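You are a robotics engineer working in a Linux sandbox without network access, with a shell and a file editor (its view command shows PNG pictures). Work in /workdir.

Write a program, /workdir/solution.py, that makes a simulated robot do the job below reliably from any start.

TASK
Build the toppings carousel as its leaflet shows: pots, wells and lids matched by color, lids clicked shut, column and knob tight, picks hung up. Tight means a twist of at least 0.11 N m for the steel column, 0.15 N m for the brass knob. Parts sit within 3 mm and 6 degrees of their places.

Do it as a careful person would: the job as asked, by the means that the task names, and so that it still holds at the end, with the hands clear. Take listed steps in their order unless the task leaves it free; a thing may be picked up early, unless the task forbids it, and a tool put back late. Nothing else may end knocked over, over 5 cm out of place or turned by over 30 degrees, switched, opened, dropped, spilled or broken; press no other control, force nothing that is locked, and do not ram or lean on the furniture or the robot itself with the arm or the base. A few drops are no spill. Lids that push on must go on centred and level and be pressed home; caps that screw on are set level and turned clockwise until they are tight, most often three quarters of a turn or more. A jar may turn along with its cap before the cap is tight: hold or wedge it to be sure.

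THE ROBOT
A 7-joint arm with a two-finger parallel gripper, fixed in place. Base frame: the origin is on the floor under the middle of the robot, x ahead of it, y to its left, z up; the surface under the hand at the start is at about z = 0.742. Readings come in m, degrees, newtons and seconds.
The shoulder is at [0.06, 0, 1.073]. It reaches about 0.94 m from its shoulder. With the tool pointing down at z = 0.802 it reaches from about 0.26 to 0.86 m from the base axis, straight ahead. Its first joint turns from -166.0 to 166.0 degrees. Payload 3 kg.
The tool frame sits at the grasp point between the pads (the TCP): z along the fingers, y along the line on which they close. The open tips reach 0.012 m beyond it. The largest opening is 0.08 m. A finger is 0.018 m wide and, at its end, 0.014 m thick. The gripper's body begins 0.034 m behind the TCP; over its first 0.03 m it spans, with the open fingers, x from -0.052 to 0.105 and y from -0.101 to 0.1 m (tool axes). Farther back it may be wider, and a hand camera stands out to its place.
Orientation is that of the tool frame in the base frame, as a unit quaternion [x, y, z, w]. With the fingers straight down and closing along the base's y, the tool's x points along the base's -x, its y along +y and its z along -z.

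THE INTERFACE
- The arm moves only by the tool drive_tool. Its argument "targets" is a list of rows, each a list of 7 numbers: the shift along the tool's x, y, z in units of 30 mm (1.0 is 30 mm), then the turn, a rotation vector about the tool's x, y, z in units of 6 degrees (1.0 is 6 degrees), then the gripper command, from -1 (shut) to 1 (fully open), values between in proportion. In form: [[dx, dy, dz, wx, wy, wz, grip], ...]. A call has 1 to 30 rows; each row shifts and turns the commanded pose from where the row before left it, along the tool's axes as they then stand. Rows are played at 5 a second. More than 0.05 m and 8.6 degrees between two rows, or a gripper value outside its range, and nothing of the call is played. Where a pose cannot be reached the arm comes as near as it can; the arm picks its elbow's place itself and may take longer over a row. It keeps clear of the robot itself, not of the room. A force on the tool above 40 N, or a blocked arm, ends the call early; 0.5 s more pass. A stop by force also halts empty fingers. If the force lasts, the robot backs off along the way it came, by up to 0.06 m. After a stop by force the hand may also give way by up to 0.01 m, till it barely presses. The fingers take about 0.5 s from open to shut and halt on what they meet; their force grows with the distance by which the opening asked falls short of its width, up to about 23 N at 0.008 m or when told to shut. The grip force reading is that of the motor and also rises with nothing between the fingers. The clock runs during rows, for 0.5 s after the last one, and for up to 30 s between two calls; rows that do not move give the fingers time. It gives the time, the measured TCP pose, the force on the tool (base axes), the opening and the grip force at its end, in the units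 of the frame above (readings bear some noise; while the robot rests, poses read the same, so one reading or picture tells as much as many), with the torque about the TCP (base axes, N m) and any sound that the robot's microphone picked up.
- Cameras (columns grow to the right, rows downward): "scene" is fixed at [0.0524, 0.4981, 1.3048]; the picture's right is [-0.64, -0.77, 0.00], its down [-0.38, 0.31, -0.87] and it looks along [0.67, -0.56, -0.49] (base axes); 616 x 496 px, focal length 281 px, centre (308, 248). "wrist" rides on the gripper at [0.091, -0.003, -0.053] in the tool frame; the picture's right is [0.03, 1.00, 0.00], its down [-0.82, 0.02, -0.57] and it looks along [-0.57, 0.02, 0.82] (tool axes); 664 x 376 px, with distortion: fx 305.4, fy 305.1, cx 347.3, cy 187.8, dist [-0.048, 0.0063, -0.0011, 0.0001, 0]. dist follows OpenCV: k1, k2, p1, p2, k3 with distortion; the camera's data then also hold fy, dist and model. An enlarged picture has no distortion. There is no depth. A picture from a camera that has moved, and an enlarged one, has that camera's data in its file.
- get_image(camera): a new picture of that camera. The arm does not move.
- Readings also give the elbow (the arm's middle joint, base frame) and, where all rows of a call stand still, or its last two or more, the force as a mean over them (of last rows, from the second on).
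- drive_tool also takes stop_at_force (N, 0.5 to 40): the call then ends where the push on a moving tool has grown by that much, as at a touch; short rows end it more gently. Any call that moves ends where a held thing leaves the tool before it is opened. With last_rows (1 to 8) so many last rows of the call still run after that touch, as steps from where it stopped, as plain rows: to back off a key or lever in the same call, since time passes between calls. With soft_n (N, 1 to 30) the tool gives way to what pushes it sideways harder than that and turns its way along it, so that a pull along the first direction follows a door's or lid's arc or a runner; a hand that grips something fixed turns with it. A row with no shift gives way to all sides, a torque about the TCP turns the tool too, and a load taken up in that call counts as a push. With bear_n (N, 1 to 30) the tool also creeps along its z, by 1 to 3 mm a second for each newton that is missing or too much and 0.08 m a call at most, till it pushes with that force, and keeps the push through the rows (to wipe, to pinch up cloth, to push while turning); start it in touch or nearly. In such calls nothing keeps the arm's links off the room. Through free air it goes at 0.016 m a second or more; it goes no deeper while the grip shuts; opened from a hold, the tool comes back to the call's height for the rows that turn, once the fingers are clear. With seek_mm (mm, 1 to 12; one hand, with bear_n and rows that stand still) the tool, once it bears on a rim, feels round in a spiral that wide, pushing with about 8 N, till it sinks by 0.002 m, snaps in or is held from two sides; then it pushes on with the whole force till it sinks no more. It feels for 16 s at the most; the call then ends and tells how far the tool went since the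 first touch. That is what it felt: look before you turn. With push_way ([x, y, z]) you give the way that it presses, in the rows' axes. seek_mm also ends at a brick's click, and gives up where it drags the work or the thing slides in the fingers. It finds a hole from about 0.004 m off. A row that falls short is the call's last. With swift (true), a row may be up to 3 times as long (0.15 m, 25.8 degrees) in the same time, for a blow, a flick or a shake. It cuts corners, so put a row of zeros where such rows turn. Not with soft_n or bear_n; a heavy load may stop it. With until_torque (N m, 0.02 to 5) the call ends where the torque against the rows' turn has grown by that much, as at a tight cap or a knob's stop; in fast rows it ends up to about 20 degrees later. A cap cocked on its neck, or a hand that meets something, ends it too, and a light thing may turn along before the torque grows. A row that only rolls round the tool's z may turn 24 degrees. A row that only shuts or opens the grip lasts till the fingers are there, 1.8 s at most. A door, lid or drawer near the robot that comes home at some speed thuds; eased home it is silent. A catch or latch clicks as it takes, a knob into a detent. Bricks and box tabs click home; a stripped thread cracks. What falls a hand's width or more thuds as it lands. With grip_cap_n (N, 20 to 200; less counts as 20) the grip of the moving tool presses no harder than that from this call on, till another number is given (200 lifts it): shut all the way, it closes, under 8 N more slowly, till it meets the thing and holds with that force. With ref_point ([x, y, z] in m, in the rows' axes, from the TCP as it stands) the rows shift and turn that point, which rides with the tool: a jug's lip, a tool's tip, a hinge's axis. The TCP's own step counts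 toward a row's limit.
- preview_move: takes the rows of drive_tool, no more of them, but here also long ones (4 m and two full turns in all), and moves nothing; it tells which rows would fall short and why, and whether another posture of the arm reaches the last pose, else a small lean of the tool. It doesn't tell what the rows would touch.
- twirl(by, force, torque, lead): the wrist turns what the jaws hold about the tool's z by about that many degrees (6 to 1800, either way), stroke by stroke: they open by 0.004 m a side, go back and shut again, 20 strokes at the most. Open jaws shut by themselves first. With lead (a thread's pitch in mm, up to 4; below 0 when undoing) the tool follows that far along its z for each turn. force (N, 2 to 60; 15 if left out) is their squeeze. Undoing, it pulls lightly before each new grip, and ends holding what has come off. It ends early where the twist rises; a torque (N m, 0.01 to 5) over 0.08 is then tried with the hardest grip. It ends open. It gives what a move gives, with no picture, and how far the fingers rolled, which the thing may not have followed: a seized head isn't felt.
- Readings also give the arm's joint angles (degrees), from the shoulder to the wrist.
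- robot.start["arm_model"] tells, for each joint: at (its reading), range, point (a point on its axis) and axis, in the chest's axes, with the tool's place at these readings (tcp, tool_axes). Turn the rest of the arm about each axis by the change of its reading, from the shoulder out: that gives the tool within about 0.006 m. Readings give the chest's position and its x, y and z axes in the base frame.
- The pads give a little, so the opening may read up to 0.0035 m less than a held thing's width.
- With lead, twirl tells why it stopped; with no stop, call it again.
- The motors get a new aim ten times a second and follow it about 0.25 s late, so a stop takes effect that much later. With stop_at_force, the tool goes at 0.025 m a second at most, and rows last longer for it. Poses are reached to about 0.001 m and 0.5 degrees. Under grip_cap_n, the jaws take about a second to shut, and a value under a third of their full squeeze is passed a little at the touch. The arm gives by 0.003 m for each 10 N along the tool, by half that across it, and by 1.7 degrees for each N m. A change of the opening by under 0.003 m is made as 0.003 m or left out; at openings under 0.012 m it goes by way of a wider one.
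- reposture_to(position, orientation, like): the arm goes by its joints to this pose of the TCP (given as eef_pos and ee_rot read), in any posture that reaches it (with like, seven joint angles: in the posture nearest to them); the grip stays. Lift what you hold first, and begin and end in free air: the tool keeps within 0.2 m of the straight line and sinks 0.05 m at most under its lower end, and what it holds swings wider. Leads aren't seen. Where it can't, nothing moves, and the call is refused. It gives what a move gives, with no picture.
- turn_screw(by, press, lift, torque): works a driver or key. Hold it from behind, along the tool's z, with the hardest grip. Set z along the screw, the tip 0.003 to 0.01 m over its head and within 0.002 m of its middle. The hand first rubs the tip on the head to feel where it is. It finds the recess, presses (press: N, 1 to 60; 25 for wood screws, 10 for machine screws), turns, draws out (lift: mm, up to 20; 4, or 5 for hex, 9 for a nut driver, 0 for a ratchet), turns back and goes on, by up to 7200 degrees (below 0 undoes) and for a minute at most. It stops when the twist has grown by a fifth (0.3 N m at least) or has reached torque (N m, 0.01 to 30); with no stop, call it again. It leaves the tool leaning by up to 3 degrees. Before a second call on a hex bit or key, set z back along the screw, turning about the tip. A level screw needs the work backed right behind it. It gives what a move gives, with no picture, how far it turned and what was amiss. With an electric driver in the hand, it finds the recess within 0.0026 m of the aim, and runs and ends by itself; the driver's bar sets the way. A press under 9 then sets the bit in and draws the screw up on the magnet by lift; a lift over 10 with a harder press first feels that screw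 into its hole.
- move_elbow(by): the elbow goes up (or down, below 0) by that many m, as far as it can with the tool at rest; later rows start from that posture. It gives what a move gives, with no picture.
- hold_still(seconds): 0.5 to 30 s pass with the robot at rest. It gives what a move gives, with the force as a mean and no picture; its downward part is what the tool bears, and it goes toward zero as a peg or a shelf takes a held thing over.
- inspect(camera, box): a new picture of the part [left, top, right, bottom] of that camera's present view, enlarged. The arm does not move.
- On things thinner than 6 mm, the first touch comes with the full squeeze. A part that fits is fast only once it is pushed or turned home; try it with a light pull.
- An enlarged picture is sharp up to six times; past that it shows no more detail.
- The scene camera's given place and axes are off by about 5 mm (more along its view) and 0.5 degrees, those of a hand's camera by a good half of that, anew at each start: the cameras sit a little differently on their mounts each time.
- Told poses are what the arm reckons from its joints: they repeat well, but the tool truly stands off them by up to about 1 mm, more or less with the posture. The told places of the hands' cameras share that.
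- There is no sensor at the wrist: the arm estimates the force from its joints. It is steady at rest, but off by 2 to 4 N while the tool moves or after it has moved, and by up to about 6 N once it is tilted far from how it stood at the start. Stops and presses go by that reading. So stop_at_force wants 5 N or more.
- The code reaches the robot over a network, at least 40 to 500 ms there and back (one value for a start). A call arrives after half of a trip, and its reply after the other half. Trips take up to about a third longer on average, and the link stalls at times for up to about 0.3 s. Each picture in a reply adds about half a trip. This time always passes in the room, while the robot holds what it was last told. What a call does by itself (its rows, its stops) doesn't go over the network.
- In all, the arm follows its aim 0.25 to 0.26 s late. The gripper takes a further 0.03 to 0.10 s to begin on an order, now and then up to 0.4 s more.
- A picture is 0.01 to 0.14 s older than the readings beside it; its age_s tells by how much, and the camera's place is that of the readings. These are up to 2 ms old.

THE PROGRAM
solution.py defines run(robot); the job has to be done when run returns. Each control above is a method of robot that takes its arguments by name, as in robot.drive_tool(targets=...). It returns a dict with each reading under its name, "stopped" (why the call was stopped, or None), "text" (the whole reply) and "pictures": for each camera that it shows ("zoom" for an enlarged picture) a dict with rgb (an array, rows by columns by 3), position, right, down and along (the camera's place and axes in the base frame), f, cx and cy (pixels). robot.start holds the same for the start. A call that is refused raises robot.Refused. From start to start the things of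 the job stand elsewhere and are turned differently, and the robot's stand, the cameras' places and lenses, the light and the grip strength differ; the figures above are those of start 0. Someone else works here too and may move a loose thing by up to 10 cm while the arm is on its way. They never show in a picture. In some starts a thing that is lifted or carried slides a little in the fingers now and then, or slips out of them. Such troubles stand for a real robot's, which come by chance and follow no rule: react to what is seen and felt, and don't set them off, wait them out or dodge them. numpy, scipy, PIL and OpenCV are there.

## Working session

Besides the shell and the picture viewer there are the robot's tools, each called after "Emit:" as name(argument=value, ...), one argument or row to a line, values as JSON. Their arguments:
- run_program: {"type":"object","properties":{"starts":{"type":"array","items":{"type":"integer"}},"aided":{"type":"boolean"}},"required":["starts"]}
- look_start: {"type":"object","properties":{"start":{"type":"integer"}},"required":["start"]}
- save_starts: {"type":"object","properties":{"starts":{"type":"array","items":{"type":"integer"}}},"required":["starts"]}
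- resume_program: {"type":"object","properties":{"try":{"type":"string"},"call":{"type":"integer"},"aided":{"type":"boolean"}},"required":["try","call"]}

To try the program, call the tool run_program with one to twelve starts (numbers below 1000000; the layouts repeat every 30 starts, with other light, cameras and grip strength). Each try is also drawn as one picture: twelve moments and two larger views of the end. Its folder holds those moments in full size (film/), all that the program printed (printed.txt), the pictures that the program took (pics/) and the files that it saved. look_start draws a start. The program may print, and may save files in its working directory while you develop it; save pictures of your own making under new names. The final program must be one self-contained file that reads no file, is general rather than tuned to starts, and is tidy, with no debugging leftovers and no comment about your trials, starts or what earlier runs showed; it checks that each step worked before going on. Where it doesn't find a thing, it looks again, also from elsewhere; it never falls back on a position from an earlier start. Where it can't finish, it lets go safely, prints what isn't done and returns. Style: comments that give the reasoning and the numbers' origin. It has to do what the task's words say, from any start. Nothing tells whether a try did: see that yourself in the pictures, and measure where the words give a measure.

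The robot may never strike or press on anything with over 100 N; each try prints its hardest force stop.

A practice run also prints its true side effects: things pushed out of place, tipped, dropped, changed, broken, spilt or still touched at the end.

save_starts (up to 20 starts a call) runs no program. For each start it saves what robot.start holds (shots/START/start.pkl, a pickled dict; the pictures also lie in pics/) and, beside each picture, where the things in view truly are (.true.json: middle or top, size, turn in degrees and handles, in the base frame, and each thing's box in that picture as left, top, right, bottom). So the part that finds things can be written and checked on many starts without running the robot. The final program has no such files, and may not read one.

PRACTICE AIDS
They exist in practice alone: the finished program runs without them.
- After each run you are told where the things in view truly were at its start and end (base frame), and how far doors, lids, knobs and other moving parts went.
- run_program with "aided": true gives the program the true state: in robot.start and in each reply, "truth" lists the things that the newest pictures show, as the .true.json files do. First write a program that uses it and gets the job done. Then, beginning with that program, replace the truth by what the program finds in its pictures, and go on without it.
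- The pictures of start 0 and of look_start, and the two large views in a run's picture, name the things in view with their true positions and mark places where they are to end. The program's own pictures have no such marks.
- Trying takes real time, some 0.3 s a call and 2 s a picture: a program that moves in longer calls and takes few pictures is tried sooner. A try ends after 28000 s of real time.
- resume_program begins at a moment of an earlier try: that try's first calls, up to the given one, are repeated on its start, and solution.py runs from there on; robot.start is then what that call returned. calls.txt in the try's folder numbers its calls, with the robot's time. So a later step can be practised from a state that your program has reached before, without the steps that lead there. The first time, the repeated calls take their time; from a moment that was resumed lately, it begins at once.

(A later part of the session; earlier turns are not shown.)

```bash
cd /workdir && ls -la . src dev runs && wc -l src/* dev/*.py && cat src/p1_shapes.py
```

```text
.:
total 64
drwxr-xr-x  8 agent agent  4096 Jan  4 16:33 .
drwxr-xr-x 22 root  root   4096 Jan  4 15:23 ..
drwxr-xr-x  2 agent agent  4096 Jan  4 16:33 dev
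drwxr-xr-x  2 agent agent  4096 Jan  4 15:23 pics
drwxr-xr-x 12 agent agent  4096 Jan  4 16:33 runs
drwxr-xr-x 32 agent agent  4096 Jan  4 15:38 shots
-rw-r--r--  1 agent agent 29183 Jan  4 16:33 solution.py
drwxr-xr-x  2 agent agent  4096 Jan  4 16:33 src
drwxr-xr-x  3 agent agent  4096 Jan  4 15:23 start0

dev:
total 52
drwxr-xr-x 2 agent agent 4096 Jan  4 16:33 .
drwxr-xr-x 8 agent agent 4096 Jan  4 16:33 ..
-rw-r--r-- 1 agent agent  247 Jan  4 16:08 cl.sh
-rw-r--r-- 1 agent agent  176 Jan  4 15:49 he0.npy
-rw-r--r-- 1 agent agent 5146 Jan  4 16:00 lib0.py
-rw-r--r-- 1 agent agent 1554 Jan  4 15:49 m1.py
-rw-r--r-- 1 agent agent 2014 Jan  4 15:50 m2.py
-rw-r--r-- 1 agent agent  794 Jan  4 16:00 m3.py
-rw-r--r-- 1 agent agent 4423 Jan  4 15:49 meas.py
-rw-r--r-- 1 agent agent  443 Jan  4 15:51 mont.py
-rw-r--r-- 1 agent agent 1942 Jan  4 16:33 t_survey.py

runs:
total 48
drwxr-xr-x 12 agent agent 4096 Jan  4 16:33 .
drwxr-xr-x  8 agent agent 4096 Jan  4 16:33 ..
drwxr-xr-x  4 agent agent 4096 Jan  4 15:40 003_start0
drwxr-xr-x  4 agent agent 4096 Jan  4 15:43 004_start0
drwxr-xr-x  4 agent agent 4096 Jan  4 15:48 005_start0
drwxr-xr-x  4 agent agent 4096 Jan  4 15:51 006_start0
drwxr-xr-x  4 agent agent 4096 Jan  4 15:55 007_start0
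drwxr-xr-x  4 agent agent 4096 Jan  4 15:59 008_start0
drwxr-xr-x  4 agent agent 4096 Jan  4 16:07 009_start0
drwxr-xr-x  4 agent agent 4096 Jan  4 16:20 010_start0
drwxr-xr-x  4 agent agent 4096 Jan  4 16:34 011_start37
drwxr-xr-x  4 agent agent 4096 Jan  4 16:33 011_start47

src:
total 40
drwxr-xr-x 2 agent agent  4096 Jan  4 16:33 .
drwxr-xr-x 8 agent agent  4096 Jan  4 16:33 ..
-rw-r--r-- 1 agent agent 10392 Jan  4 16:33 p1_shapes.py
-rw-r--r-- 1 agent agent 10083 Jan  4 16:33 p2_vision.py
-rw-r--r-- 1 agent agent  6766 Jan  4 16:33 p4_arm.py
  256 src/p1_shapes.py
  204 src/p2_vision.py
  136 src/p4_arm.py
   96 dev/lib0.py
   21 dev/m1.py
   21 dev/m2.py
    8 dev/m3.py
   66 dev/meas.py
    7 dev/mont.py
   35 dev/t_survey.py
  850 total
"""Builds the toppings carousel in the order of its leaflet.

The leaflet's steps: base, brass ring, turntable, column, pots, lids, hanger, knob, picks.

Every part is round, so one method finds them all: the part's outline is laid over the hand
camera's picture and moved till its edges match. Each part is measured before it is gripped,
in the fingers, and in its place. A height map of the table decides from which side the hand
comes and how high it travels. Lengths are in m and angles in degrees, unless marked.
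"""
from dataclasses import dataclass, replace
from functools import cached_property

import cv2
import numpy as np
from scipy import ndimage
from scipy.spatial.transform import Rotation

MM = 0.001
UP = np.array([0.0, 0.0, 1.0])
SHOULDER = np.array([0.06, 0.0, 0.0])  # foot of the first joint's axis (robot's data)
TABLE_ABOUT = 0.742                    # task text; the true height is measured at each start


class Trouble(Exception):
    """A step did not work out; the job looks again and tries anew."""


# ---------------------------------------------------------------- geometry

def turned(vector):
    """Rotation matrix for a rotation vector in degrees."""
    return cv2.Rodrigues(np.radians(np.asarray(vector, float)))[0]


def turn_of(matrix):
    """Rotation vector, in degrees, of a rotation matrix."""
    return Rotation.from_matrix(matrix).as_rotvec(degrees=True)


def heading(angle):
    return np.array([np.cos(np.radians(angle)), np.sin(np.radians(angle)), 0.0])


def angle_of(vector):
    return float(np.degrees(np.arctan2(vector[1], vector[0])))


def wrapped(angle, middle=0.0):
    return (angle - middle + 180) % 360 - 180 + middle


def bearing(point):
    """Direction of a point as seen from the shoulder."""
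    return angle_of(point - SHOULDER)


def apart(a, b=SHOULDER):
    """Level distance between two points."""
    return float(np.hypot(a[0] - b[0], a[1] - b[1]))


def at_height(point, z):
    return np.array([point[0], point[1], z])


def grid(reach, step):
    """Level shifts that fill a circle."""
    ticks = np.arange(-int(reach / step), int(reach / step) + 1) * step
    x, y = (a.ravel() for a in np.meshgrid(ticks, ticks))
    return np.c_[x, y, 0 * x][np.hypot(x, y) <= reach]


def attitude(yaw, lean=0.0):
    """Tool axes with the camera facing `yaw` and the jaws closing on a level line.

    With `lean` above 0 the fingers point ahead of straight down, and the camera sinks.
    """
    return turned(UP * yaw) @ turned([0, -lean, 0]) @ np.diag([-1.0, 1.0, -1.0])


def yaw_of(axes):
    return angle_of(axes[:, 1]) - 90


def righting(axis):
    """The shortest turn that brings `axis` upright."""
    return Rotation.align_vectors([UP], [axis])[0].as_matrix()


# ---------------------------------------------------------------- the kit

class Shape:
    """A round part: an outline of (radius, height) corners in mm, spun about its axis.

    The outline runs outwards along the bottom, up the side and inwards along the top. A
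    corner with a third entry is a crease, which shows even where it is no silhouette.
    `marks` are circles off the axis (offset, radius, height, far half only), `count` of each.
    """
    CELL = 0.25 * MM

    def __init__(self, outline, marks=(), count=1):
        self.corners = np.array([corner[:2] for corner in outline]) * MM
        self.radius, self.height = self.corners.max(0)
        self.count = count
        self.offset = marks[0][0] * MM if marks else 0.0
        ahead = np.roll(self.corners, -1, 0) - self.corners
        normals = np.c_[ahead[:, 1], -ahead[:, 0]] / np.linalg.norm(ahead, axis=1)[:, None]
        rows = []
        for k, (r, z) in enumerate(self.corners):
            if r > 0:
                convex = normals[k - 1] @ ahead[k] < 0
                rows.append(self._circle(UP * z, r, normals[k - 1], normals[k],
                                         convex, len(outline[k]) > 2))
        for offset, r, z, far_only in marks:
            for k in range(count):
                middle = (heading(360 * k / count) * offset + UP * z) * MM
                face = (0, 1 if z else -1)
                rows.append(self._circle(middle, r * MM, face, (-1, 0) if far_only else face,
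                                         False, True))
        self.circles = np.vstack(rows)
        self.walls = np.array([(r, z) for (r, low), (dr, dz) in zip(self.corners, ahead)
                               if r > 0 and dr == 0 and dz > 4 * MM
                               for z in np.arange(low + MM, low + dz, 2 * MM)])
        # The inside, shrunk by 0.5 mm so that an edge is not hidden by its own faces.
        cells = np.round(self.corners / self.CELL).astype(np.int32) + [0, 4]
        solid = cv2.fillPoly(np.zeros(cells.max(0)[::-1] + 4, np.uint8), [cells], 1)
        self.solid = cv2.erode(solid, np.ones((5, 5), np.uint8)) > 0

    @staticmethod
    def _circle(middle, r, face_a, face_b, convex, crease):
        """Rows of point, tangent, both faces' normals and two flags, about 2 mm apart."""
        angles = np.linspace(0, 2 * np.pi, int(np.clip(np.pi * r / MM, 14, 64)), endpoint=False)
        out = np.c_[np.cos(angles), np.sin(angles), 0 * angles]
        return np.c_[middle + r * out, np.cross(UP, out), face_a[0] * out + face_a[1] * UP,
                     face_b[0] * out + face_b[1] * UP, np.tile([convex, crease], (len(out), 1))]

    def edges(self, eye):
        """Points and tangents of the edges that face an eye, all in the part's own axes."""
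        rows = self.circles
        sight = eye - rows[:, :3]
        a, b = (sight * rows[:, 6:9]).sum(1) > 0, (sight * rows[:, 9:12]).sum(1) > 0
        rows = rows[((a != b) & (rows[:, 12] > 0)) | (a & b & (rows[:, 13] > 0))]
        away = np.hypot(eye[0], eye[1])
        r, z = np.tile(self.walls[self.walls[:, 0] < 0.8 * away], (2, 1)).T
        side = np.arctan2(eye[1], eye[0]) + np.arccos(r / away) * np.repeat([1, -1], len(r) // 2)
        return (np.vstack([rows[:, :3], np.c_[r * np.cos(side), r * np.sin(side), z]]),
                np.vstack([rows[:, 3:6], np.tile(UP, (len(r), 1))]))

    def holds(self, points):
        """Which points lie inside."""
        r = (np.hypot(points[..., 0], points[..., 1]) / self.CELL).astype(int)
        z = (points[..., 2] / self.CELL + 4.5).astype(int)
        return self.solid[z.clip(0, len(self.solid) - 1), r.clip(0, self.solid.shape[1] - 1)]


# Measured in close pictures from several sides, for a kit whose turntable is 180 mm wide.
# Kits differ by one common factor, which is measured at each start.
SHAPES = {
    "base": Shape([(0, 0), (58, 0), (58, 10.5), (53.5, 16), (6, 16), (6, 59.3, 1), (5.3, 60),
                   (2.9, 60), (2.9, 69.2), (2.1, 70, 1), (0, 70)]),
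    "ring": Shape([(7.1, 0, 1), (19.4, 0), (19.9, 0.6), (19.9, 11.4, 1), (19.4, 12),
                   (7.1, 12, 1)]),
    "turntable": Shape([(6.3, 0), (90, 0), (90, 13.4, 1), (89.5, 13.8), (14, 13.8, 1),
                        (14, 31, 1), (13.5, 31.5), (6.5, 31.5, 1)],
                       marks=[(60, 27.1, 13.8, False), (60, 22.3, 13.8, True)], count=5),
    "column": Shape([(0, 0), (12, 0, 1), (12, 3), (9, 8), (9, 84.5, 1), (8.2, 85.5), (2.9, 85.5),
                     (2.9, 110.2), (2.1, 111), (0, 111)]),
    "pot": Shape([(0, 0), (21.4, 0), (22, 0.6, 1), (22, 41.3), (19, 42.4, 1), (19, 49.3),
                  (18.3, 50), (16.3, 50, 1), (16.3, 44), (0, 44)]),
    "lid": Shape([(19.3, 0, 1), (22.5, 0, 1), (22.5, 10.8, 1), (20.6, 13, 1), (0, 13), (0, 8),
                  (19.3, 8)]),
    "hanger": Shape([(3.5, 0, 1), (31, 0, 1), (31, 5.5, 1), (30.5, 6), (10.3, 6, 1),
                     (10.3, 15.5, 1), (9.8, 16), (4, 16), (3.5, 15.4, 1)],
                    marks=[(22, 3, 6, False), (22, 3, 0, False)], count=3),
    "knob": Shape([(0, 0), (11.5, 0, 1), (11.5, 21, 1), (8.6, 24, 1), (0, 24)]),
    "pick": Shape([(0, 0), (0.6, 0), (1.5, 6), (1.5, 50), (6, 50), (6, 82), (4.3, 85), (0, 85)]),
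}
HUES = {"red": 357, "blue": 218, "green": 125, "yellow": 47, "purple": 278}  # as pictured


@dataclass(frozen=True, eq=False)
class Body:
    """A shape in its place: `foot` is the middle of its underside."""
    kind: str
    foot: np.ndarray
    axes: np.ndarray
    scale: float

    @property
    def shape(self):
        return SHAPES[self.kind]

    @property
    def radius(self):
        return self.shape.radius * self.scale

    @property
    def height(self):
        return self.shape.height * self.scale

    @property
    def bulk(self):
        """Radius of the ball round it."""
        return float(np.hypot(self.radius, self.height / 2))

    @property
    def axis(self):
        return self.axes[:, 2]

    @property
    def middle(self):
        return self.foot + self.axis * self.height / 2

    @property
    def tilt(self):
        return float(np.degrees(np.arccos(np.clip(self.axis[2], -1, 1))))

    @property
    def span(self):
        """Its lowest and highest z."""
        r, z = self.shape.corners.T * self.scale
        along, across = self.foot[2] + z * self.axis[2], r * np.hypot(*self.axis[:2])
        return (along - across).min(), (along + across).max()

    def world(self, points):
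        return self.foot + self.scale * points @ self.axes.T

    def local(self, points):
        return (points - self.foot) @ self.axes / self.scale

    def up(self, millimetres):
        """The point on its axis at that height of its outline."""
        return self.world(UP * millimetres * MM)

    def mark(self, k, millimetres):
        """The middle of its k-th well or hole, at that height of its outline."""
        return self.world(heading(360 * k / self.shape.count) * self.shape.offset
                          + UP * millimetres * MM)

    def shifted(self, shift):
        return replace(self, foot=self.foot + shift)

    def spun(self, angle):
        return replace(self, axes=self.axes @ turned(UP * angle))

    def swung(self, turn, pivot):
        return replace(self, foot=pivot + turn @ (self.foot - pivot), axes=turn @ self.axes)

    def resting(self, z):
        return self.shifted(UP * (z - self.span[0]))

    def in_frame(self, origin, axes):
        return replace(self, foot=axes.T @ (self.foot - origin), axes=axes.T @ self.axes)

    def from_frame(self, origin, axes):
        return replace(self, foot=origin + axes @ self.foot, axes=axes @ self.axes)
```

```bash
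cd /workdir && cat src/p2_vision.py && cat src/p4_arm.py && cat dev/t_survey.py
```

```text
# ---------------------------------------------------------------- seeing

class View:
    """A picture without distortion, with the camera's place and the fingers' at the time.

    `mount` (shift and turn in the camera's axes) corrects the told place. All views share
    the one array, so older pictures gain from the calibration too.
    """

    def __init__(self, picture, mount, hand):
        self.rgb = np.asarray(picture["rgb"], np.uint8)
        self.told = np.asarray(picture["position"], float)
        self.told_axes = np.c_[picture["right"], picture["down"], picture["along"]]
        self.f = picture["f"]
        self.centre = np.array([picture["cx"], picture["cy"]]) - 0.5
        self.mount, self.hand = mount, hand
        self.fields = {}

    @property
    def eye(self):
        return self.told + self.told_axes @ self.mount[:3]

    def project(self, points, change=0.0):
        mount = self.mount + change
        q = ((points - self.told) @ self.told_axes - mount[:3]) @ turned(mount[3:])
        return self.centre + self.f * q[..., :2] / np.maximum(q[..., 2:], 1e-3)

    def within(self, uv, border=3):
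        return ((uv > border) & (uv < np.array(self.rgb.shape[1::-1]) - 1 - border)).all(-1)

    def pixel(self, point):
        """Size of a pixel at that point."""
        return max((point - self.told) @ self.told_axes[:, 2], 0.02) / self.f

    def read(self, layer, points):
        """A layer's values where the points show; zero outside the picture."""
        uv = self.project(points)
        inside = self.within(uv, 1)
        cells = ((uv + 0.5) * np.divide(layer.shape[1::-1], self.rgb.shape[1::-1]))
        cells = (cells * inside[..., None]).astype(int)
        return layer[cells[..., 1], cells[..., 0]] * inside

    @cached_property
    def soft(self):
        """Square roots, so that edges in the shade count about as much as those in the light."""
        return cv2.GaussianBlur(np.sqrt(self.rgb.astype(np.float32) + 8), (0, 0), 0.9)

    @staticmethod
    def slopes(image):
        """Squared slope per pixel as a complex number, its angle twice the slope's direction."""
        slope = cv2.Sobel(image, cv2.CV_32F, 1, 0) + 1j * cv2.Sobel(image, cv2.CV_32F, 0, 1)
        return (slope * slope).sum(2) / 64

    @cached_property
    def grain(self):
        """The slope that mere noise gives: most of any picture is plain surface."""
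        return float(np.sqrt(np.percentile(abs(self.slopes(self.soft))[::3, ::3], 35))) + 0.005

    def field(self, shrink):
        """Edge directions of the picture made smaller, of length 1 on any clear edge."""
        if shrink not in self.fields:
            image = cv2.resize(self.soft, None, fx=1 / shrink, fy=1 / shrink,
                               interpolation=cv2.INTER_AREA)
            slopes = self.slopes(image)
            self.fields[shrink] = slopes / (abs(slopes) + (0.1 + 1.5 * self.grain) ** 2)
        return self.fields[shrink]

    def behind_fingers(self, points):
        tcp, axes, width = self.hand
        eye = (self.eye - tcp) @ axes
        ray = (points - self.eye) @ axes + 1e-9
        hidden = np.zeros(len(points), bool)
        for box in finger_boxes(width):
            cuts = (box[:, None] - eye) / ray
            enter, leave = cuts.min(0).max(1), cuts.max(0).min(1)
            hidden |= (enter < leave) & (enter < 1) & (leave > 0)
        return hidden

    def edges(self, body, others=()):
        """The body's edge points that nothing hides (own axes), their pixels and normals."""
        local, tangents = body.shape.edges(body.local(self.eye))
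        points = body.world(local)
        sight = self.eye - points
        sight /= np.linalg.norm(sight, axis=1)[:, None]
        shown = ~self.behind_fingers(points)
        for other in (body, *others):
            along = ((other.middle - points) * sight).sum(1)
            miss = np.linalg.norm(points + sight * along[:, None] - other.middle, axis=1)
            near = shown & (miss < other.bulk)
            if near.any():
                steps = along[near, None] + np.arange(-other.bulk, other.bulk, 1.5 * MM)
                ray = points[near, None] + sight[near, None] * steps[..., None]
                shown[near] = ~(other.shape.holds(other.local(ray)) & (steps > MM)).any(1)
        uv = self.project(points[shown])
        way = self.project(body.world(local + 1e-4 * tangents)[shown]) - uv
        way /= np.linalg.norm(way, axis=1)[:, None] + 1e-12
        return local[shown], uv, np.c_[-way[:, 1], way[:, 0]]

    def likeness(self, body, shifts, step, others=()):
        """For each shift, how well the body's edges run along the picture's (-1 to 1)."""
        local, _, normals = self.edges(body, others)
        if len(local) < 12:
            return np.zeros(len(shifts))
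        some = slice(None, None, 1 + len(local) // 160)
        field = self.field(max(1, round(step / self.pixel(body.middle))))
        found = self.read(field, body.world(local[some]) + shifts[:, None])
        return (found * (normals[some, 0] - 1j * normals[some, 1]) ** 2).real.mean(1)

    def match(self, body, others, reach):
        """Looks across each of the body's edges, up to `reach`, for an edge in the picture.

        Gives the points (own axes), the pixels found, the normals, and weights (0: none).
        """
        local, uv, normals = self.edges(body, others)
        keep = self.within(uv)
        local, uv, normals = local[keep], uv[keep], normals[keep]
        if not len(uv):
            return local, uv, normals, np.zeros(0)
        reach = max(reach / self.pixel(body.middle), 1.5)
        steps = np.arange(-int(2 * reach) - 3, int(2 * reach) + 4) / 2
        line = uv[:, None] + normals[:, None] * steps[:, None]
        beside = 1.5 * np.c_[normals[:, 1], -normals[:, 0]][:, None]
        left, right = (cv2.remap(self.soft, (line + side).astype(np.float32), None,
                                 cv2.INTER_CUBIC, borderMode=cv2.BORDER_REPLICATE)
                       for side in (beside, -beside))
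        across = np.linalg.norm((left + right)[:, 4:] - (left + right)[:, :-4], axis=2) / 4
        along = np.linalg.norm(left - right, axis=2)[:, 3:-3] / 3
        before, slope, after, steps = across[:, :-2], across[:, 1:-1], across[:, 2:], steps[3:-3]
        least = 0.03 + 1.5 * self.grain
        peaks = (slope >= before) & (slope > after) & (slope > least) & (along < 0.5 * slope)
        best = (peaks * np.sqrt(slope) * np.exp(-(steps / reach) ** 2)).argmax(1)
        pick = np.arange(len(uv)), best
        bend = np.minimum(before + after - 2 * slope, -1e-9)
        offset = steps[best] + np.clip((before - after) / bend / 4, -0.5, 0.5)[pick]
        weight = peaks[pick] * np.minimum(slope[pick] / (4 * least), 1)
        return local, uv + normals * offset[:, None], normals, weight

    def support(self, body, others=()):
        """The share of the body's edges that the picture shows within 0.45 mm."""
        weight = self.match(body, others, 0.45 * MM)[3]
        return float((weight > 0).sum() / max(len(weight), 30))


def nudged(body, change):
    """The body shifted (0-2), turned about its middle (3-5) and grown (6)."""
    grown = replace(body, scale=body.scale * (1 + change[6]))
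    return grown.swung(turned(change[3:6]), body.middle).shifted(change[:3])


def fit(views, body, others=(), shift=(4, 4, 0.5), tilt=0.0, size=0.0, mount=False,
        reaches=(2, 1.2, 0.7, 0.5)):
    """Moves the body till its edges lie on those in the views, by robust least squares.

    `shift` (mm), `tilt` and `size` say how far it may be off (0: not at all); `reaches` (mm)
    how far to look for edges in each round. With `mount`, the camera's seat is fitted too.
    """
    spin = 10.0 if body.shape.count > 1 or 20 < body.tilt < 160 else 0.0
    doubt = np.r_[np.array(shift) * MM, tilt, tilt, spin, size,
                  np.repeat([4 * MM, 0.3], 3) * mount]  # the seat's error: task text
    units = np.diag(doubt)[doubt > 0]
    amounts = np.zeros(len(units))
    seat = views[0].mount.copy()
    for reach in reaches:
        now = nudged(body, amounts @ units)
        matches = [view.match(now, others, reach * MM) for view in views]
        # An edge is good to 0.7 pixels or 0.15 mm; neighbours err alike, so six count as one.
        noises = [max(0.7, 0.15 * MM / view.pixel(now.middle)) for view in views]
        weight = np.concatenate([match[3] for match in matches]) / 6

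        def misses(amounts):
            change = amounts @ units
            moved, off = nudged(body, change), seat + change[7:] - views[0].mount
            return np.concatenate([
                ((view.project(moved.world(local), off) - found) * normals).sum(1) / noise
                for view, noise, (local, found, normals, _) in zip(views, noises, matches)])

        miss, probes = misses(amounts), np.eye(len(units))
        slope = np.array([misses(amounts + 1e-3 * probe) - miss for probe in probes]).T / 1e-3
        step = np.zeros(len(units))
        for _ in range(6):
            trust = weight / (1 + ((miss + slope @ step) / (2.5 * reach)) ** 2)
            step = -np.linalg.solve(slope.T * trust @ slope + probes,
                                    slope.T * trust @ miss + amounts)
        amounts = amounts + step
        views[0].mount[:] = seat + (amounts @ units)[7:]
    return nudged(body, amounts @ units)


def snap(view, bodies, reach, others=(), step=1.2 * MM):
    """Of these bodies, each slid about by up to `reach`, the one most like the picture."""
    shifts = grid(reach, step)
    scores = np.array([view.likeness(body, shifts, step, others) for body in bodies])
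    which, where = np.unravel_index(scores.argmax(), scores.shape)
    return bodies[which].shifted(shifts[where])


def spins(body, step=1.5 * MM):
    """The body in all turns about its axis that put its wells or holes `step` apart."""
    if body.shape.count == 1:
        return [body]
    half = 180 / body.shape.count
    return [body.spun(a) for a in np.arange(-half, half, np.degrees(step / body.shape.offset))]


# ---------------------------------------------------------------- the arm

TIP = 12 * MM    # the fingertips' reach beyond the TCP (robot's data)
PALM = 34 * MM   # from the TCP back to the gripper's body (robot's data)
WIDEST = 0.08


def finger_boxes(width):
    """Pads and shanks as boxes (two opposite corners) in the tool's axes."""
    pad = np.array([[-9, 0, -7], [9, 14, 12]]) * MM
    shank = np.array([[-10, 7, -17], [10, 21, -7]]) * MM
    root = np.array([[-11, 11, -34], [11, 27, -17]]) * MM
    return [(box + [0, width / 2, 0]) * [1, side, 1]
            for box in (pad, shank, root) for side in (1, -1)]


class Chain:
    """The arm's joints, to tell beforehand whether a pose is within comfortable reach."""

    def __init__(self, start):
        model, chest = start["arm_model"], np.array(start["chest axes"])
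        self.at, self.range = np.array(model["at"]), np.array(model["range"])
        self.points = start["chest position"] + np.array(model["point"]) @ chest
        self.axes = np.array(model["axis"]) @ chest
        self.tcp = np.array(start["eef_pos"])
        self.tool = Rotation.from_quat(start["ee_rot"]).as_matrix()

    def forward(self, angles):
        turn, shift, points, axes = np.eye(3), np.zeros(3), [], []
        for point, axis, angle in zip(self.points, self.axes, angles - self.at):
            points.append(turn @ point + shift)
            axes.append(turn @ axis)
            turn = turn @ turned(axis * angle)
            shift = points[-1] - turn @ point
        return turn @ self.tcp + shift, turn @ self.tool, np.array(points), np.array(axes)

    def posture(self, tcp, axes):
        """Joint angles for a pose, with the elbow up; None where there are none."""
        way = bearing(tcp)
        roll = wrapped(way - yaw_of(axes), self.range[6].mean())
        angles = np.array([way, 25, 0, 115, 0, 40, roll])
        free = [0, 1, 3, 4, 5, 6]
        for _ in range(16):
            place, tool, points, hinges = self.forward(angles)
            miss = np.r_[tcp - place, cv2.Rodrigues(axes @ tool.T)[0].ravel()]
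            if abs(miss).max() < 5e-4:
                # The arm is longest with its elbow at 27 degrees; 39 leaves 4 mm to spare.
                spare = np.minimum(angles - self.range[:, 0], self.range[:, 1] - angles)
                fits = angles[3] > 39 and (spare > [5, 5, 5, 4, 15, 6, 14]).all()
                return angles if fits else None
            slope = np.c_[np.cross(hinges, place - points), hinges][free]
            step = np.linalg.solve(slope @ slope.T + 1e-5 * np.eye(6), slope @ miss)
            angles[free] += np.degrees(step / max(1, abs(step).max() / 0.6))
        return None


class Arm:
    """Turns poses into the rows of drive_tool and keeps the newest readings."""

    def __init__(self, robot):
        self.robot, self.chain = robot, Chain(robot.start)
        self.opening = robot.start["width"]
        self.heard = ""
        self.note(robot.start)
        self.lens = robot.start["pictures"]["wrist"]
        self.lens_at = self.axes.T @ (self.lens["position"] - self.tcp)
        self.lens_axes = self.axes.T @ np.c_[self.lens["right"], self.lens["down"],
                                             self.lens["along"]]
        self.mount = np.zeros(6)

    def note(self, reply, aim=None):
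        """Takes in a reply. Rows count from the commanded pose, which is never told, so it is
        reckoned: the last aim, drawn a little toward the readings. Taking them in full would
        make the arm hunt, since its joints stick by up to 1 mm."""
        self.reply = reply
        self.tcp = np.array(reply["eef_pos"], float)
        self.axes = Rotation.from_quat(reply["ee_rot"]).as_matrix()
        self.width = reply["width"]
        self.heard += str(reply.get("heard") or "")
        self.aim = self.tcp, self.axes
        if aim and not reply["stopped"] and np.linalg.norm(aim[0] - self.tcp) < 4 * MM:
            self.aim = (aim[0] + 0.4 * (self.tcp - aim[0]),
                        aim[1] @ turned(0.4 * turn_of(aim[1].T @ self.axes)))
        return reply["stopped"]

    def follow(self, poses, pace, **options):
        """Drives through poses, at most `pace` and 7.5 degrees a row. Gives why it stopped."""
        stations, (tcp, axes) = [], self.aim
        for goal, goal_axes in poses:
            turn = turn_of(axes.T @ goal_axes)
            count = int(max(np.linalg.norm(goal - tcp) / pace, np.linalg.norm(turn) / 7.5)) + 1
            stations += [(tcp + (goal - tcp) * k / count, axes @ turned(turn * k / count))
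                         for k in range(1, count + 1)]
            tcp, axes = goal, goal_axes
        for first in range(0, len(stations), 30):
            rows, (tcp, axes) = [], self.aim
            for goal, goal_axes in stations[first:first + 30]:
                rows.append(np.r_[axes.T @ (goal - tcp) / 0.03, turn_of(axes.T @ goal_axes) / 6,
                                  2 * self.opening / WIDEST - 1].tolist())
                tcp, axes = goal, goal_axes
            if self.note(self.robot.drive_tool(targets=rows, **options), (tcp, axes)):
                break
        return self.reply["stopped"]

    def move(self, tcp, axes=None, pace=0.02, **options):
        return self.follow([(tcp, self.aim[1] if axes is None else axes)], pace, **options)

    def stay(self, rows, **options):
        return self.follow([self.aim] * rows, 1.0, **options)

    def jaws(self, opening):
        self.opening = float(np.clip(opening, 0, WIDEST))
        self.stay(2)

    def view(self, point=None, radius=0.0):
        """The hand camera's whole picture, or an enlarged one of a ball round a point."""
        lens = self.lens
        size = np.array(np.shape(lens["rgb"])[1::-1])
        box = [0, 0, *size]
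        if point is not None:
            q = ((point - self.tcp) @ self.axes - self.lens_at) @ self.lens_axes - self.mount[:3]
            depth = max(q[2], 0.02)
            slant = min(np.hypot(q[0], q[1]) / depth, 1.5)
            middle = ((lens["cx"], lens["cy"])
                      + lens["f"] * q[:2] / depth * (1 + lens.get("dist", [0])[0] * slant ** 2))
            half = max(lens["f"] * radius / depth * np.hypot(1, slant), 28)  # sharp to six times
            middle = np.clip(middle, 0, size)
            box = [*np.maximum(middle - half, 0), *np.minimum(middle + half, size)]
        reply = self.robot.inspect(camera="wrist", box=[int(edge) for edge in box])
        return View(reply["pictures"]["zoom"], self.mount, (self.tcp, self.axes, self.width))

    def facing(self, point, axes, distance):
        """The TCP's place from which the camera has the point in its middle."""
        return point - axes @ (self.lens_at + distance * self.lens_axes[:, 2])

import pickle
def run(robot):
    a=Arm(robot); out={'start':{k:v for k,v in robot.start.items()}}; truth={}
    def add(T):
        for t in T: truth[t['name'],tuple(t['centre'])]=t
    add(robot.start['truth'])
    insp=robot.inspect
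    class R:
        drive_tool=staticmethod(robot.drive_tool)
        @staticmethod
        def inspect(**k):
            r=insp(**k); add(r['truth']); R.pic=r['pictures']['zoom']; return r
    a.robot=R
    def shot(n,*k):
        v=a.view(*k); out[n]=dict(R.pic,hand=v.hand)
    def go(p,ax):
        w0,w1=bearing(a.tcp),bearing(p); y0=wrapped(yaw_of(a.axes)-w0,45)+w0; y1=wrapped(yaw_of(ax)-w1,45)+w1
        A=turned(-UP*y0)@a.axes; B=turned(-UP*y1)@ax
        P=[(at_height(SHOULDER+heading(w0+(w1-w0)*t)*(apart(a.tcp)*(1-t)+apart(p)*t),a.tcp[2]*(1-t)+p[2]*t),turned(UP*(y0+(y1-y0)*t))@A@turned(t*turn_of(A.T@B))) for t in (.25,.5,.75,1)]
        s=a.follow(P,.04)
        if s or a.chain.posture(p,ax) is None: print(s,a.chain.posture(p,ax),a.reply['joint angles'])
    B=np.array(robot.start['truth'][0]['centre']); az=bearing(B)
    w=round(az/45)*45
    go(at_height(SHOULDER+heading(w)*.45,1.08),attitude(w,-10)); shot('first')
    for k,(y,l,d) in enumerate(((0,0,.24),(-90,0,.24),(0,-25,.22),(90,22,.28),(180,-25,.22),(180,0,.24))):
        ax=attitude(az+y,l); go(a.facing(B,ax,d),ax); a.stay(1); shot(f'cal{k}',B,.072)
    for k,(o,r,l,z) in enumerate(((-38,.38,-15,1.06),(0,.38,-15,1.06),(38,.38,-15,1.06),(36,.66,-10,1.02),(12,.66,-10,1.02),(-12,.66,-10,1.02),(-36,.66,-10,1.02))):
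        go(at_height(SHOULDER+heading(az+o)*r,z),attitude(az+o,l)); shot(f'wide{k}')
    go(at_height(SHOULDER+heading(az)*.6,1.05),attitude(az,30)); shot('leaflet')
    c=robot.start['pictures']['scene']['position']
    if c[2]<1.35 and c[0]>.3:
        p=np.array([.5,0,1.1]); go(p,attitude(angle_of(c-p),60)); shot('cam')
    out['truth']=list(truth.values())
    pickle.dump(out,open('out.pkl','wb'))
```

```bash
cd /workdir && sed -i 's/self.opening = robot.start\["width"\]/self.opening = WIDEST/' src/p4_arm.py && cat src/p1* src/p2* src/p4* dev/t_survey.py > solution.py && cat dev/mont.py && python3 dev/mont.py runs/011_start37/out.pkl first wide0 wide1 wide2 wide3 wide4 wide5 wide6 leaflet cam; ls -la runs/011_start37 runs/011_start37/pics | head -40; df -h /workdir
```

```text
import sys,pickle,cv2,numpy as np
o=pickle.load(open(sys.argv[1],'rb')); ks=sys.argv[2:] or list(o)
ims=[]
for k in ks:
    im=cv2.resize(o[k]['rgb'][::-1,::-1],(498,283),interpolation=cv2.INTER_AREA); im=(255*(im/255.)**.75).astype(np.uint8); cv2.putText(im,k,(5,18),0,.6,(255,255,0),1); ims.append(im)
while len(ims)%3: ims.append(ims[0]*0)
cv2.imwrite('/tmp/a.png',np.vstack([np.hstack(ims[i:i+3]) for i in range(0,len(ims),3)])[:,:,::-1])
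runs/011_start37:
total 13840
drwxr-xr-x  4 agent agent     4096 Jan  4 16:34 .
drwxr-xr-x 12 agent agent     4096 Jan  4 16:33 ..
-rw-r--r--  1 agent agent      715 Jan  1  1970 calls.txt
drwxr-xr-x  2 agent agent     4096 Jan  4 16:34 film
-rw-r--r--  1 agent agent  1164889 Jan  1  1970 film.png
-rw-r--r--  1 agent agent 12945726 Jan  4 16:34 out.pkl
drwxr-xr-x  2 agent agent     4096 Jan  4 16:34 pics
-rw-r--r--  1 agent agent       57 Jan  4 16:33 printed.txt
-rw-r--r--  1 agent agent    29183 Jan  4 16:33 solution.py

runs/011_start37/pics:
total 5068
drwxr-xr-x 2 agent agent   4096 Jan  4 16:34 .
drwxr-xr-x 4 agent agent   4096 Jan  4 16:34 ..
-rw-r--r-- 1 agent agent    199 Jan  1  1970 000_scene.json
-rw-r--r-- 1 agent agent 402558 Jan  1  1970 000_scene.png
-rw-r--r-- 1 agent agent    275 Jan  1  1970 000_wrist.json
-rw-r--r-- 1 agent agent 299128 Jan  1  1970 000_wrist.png
-rw-r--r-- 1 agent agent    200 Jan  1  1970 002_zoom.json
-rw-r--r-- 1 agent agent 313308 Jan  1  1970 002_zoom.png
-rw-r--r-- 1 agent agent    196 Jan  1  1970 006_zoom.json
-rw-r--r-- 1 agent agent 254235 Jan  1  1970 006_zoom.png
-rw-r--r-- 1 agent agent    199 Jan  1  1970 009_zoom.json
-rw-r--r-- 1 agent agent 262384 Jan  1  1970 009_zoom.png
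-rw-r--r-- 1 agent agent    199 Jan  1  1970 013_zoom.json
-rw-r--r-- 1 agent agent 253266 Jan  1  1970 013_zoom.png
-rw-r--r-- 1 agent agent    201 Jan  1  1970 017_zoom.json
-rw-r--r-- 1 agent agent 267626 Jan  1  1970 017_zoom.png
-rw-r--r-- 1 agent agent    202 Jan  1  1970 021_zoom.json
-rw-r--r-- 1 agent agent 256422 Jan  1  1970 021_zoom.png
-rw-r--r-- 1 agent agent    199 Jan  1  1970 024_zoom.json
-rw-r--r-- 1 agent agent 257576 Jan  1  1970 024_zoom.png
-rw-r--r-- 1 agent agent    199 Jan  1  1970 028_zoom.json
-rw-r--r-- 1 agent agent 307659 Jan  1  1970 028_zoom.png
-rw-r--r-- 1 agent agent    198 Jan  1  1970 030_zoom.json
-rw-r--r-- 1 agent agent 295068 Jan  1  1970 030_zoom.png
-rw-r--r-- 1 agent agent    197 Jan  1  1970 033_zoom.json
-rw-r--r-- 1 agent agent 333882 Jan  1  1970 033_zoom.png
Filesystem      Size  Used Avail Use% Mounted on
/dev/vda        252G  1.7G   80G   2% /Traceback (most recent call last):
  File "/workdir/dev/mont.py", line 5, in <module>
    im=cv2.resize(o[k]['rgb'][::-1,::-1],(498,283),interpolation=cv2.INTER_AREA); im=(255*(im/255.)**.75).astype(np.uint8); cv2.putText(im,k,(5,18),0,.6,(255,255,0),1); ims.append(im)
                  ~^^^
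KeyError: 'cam'
```

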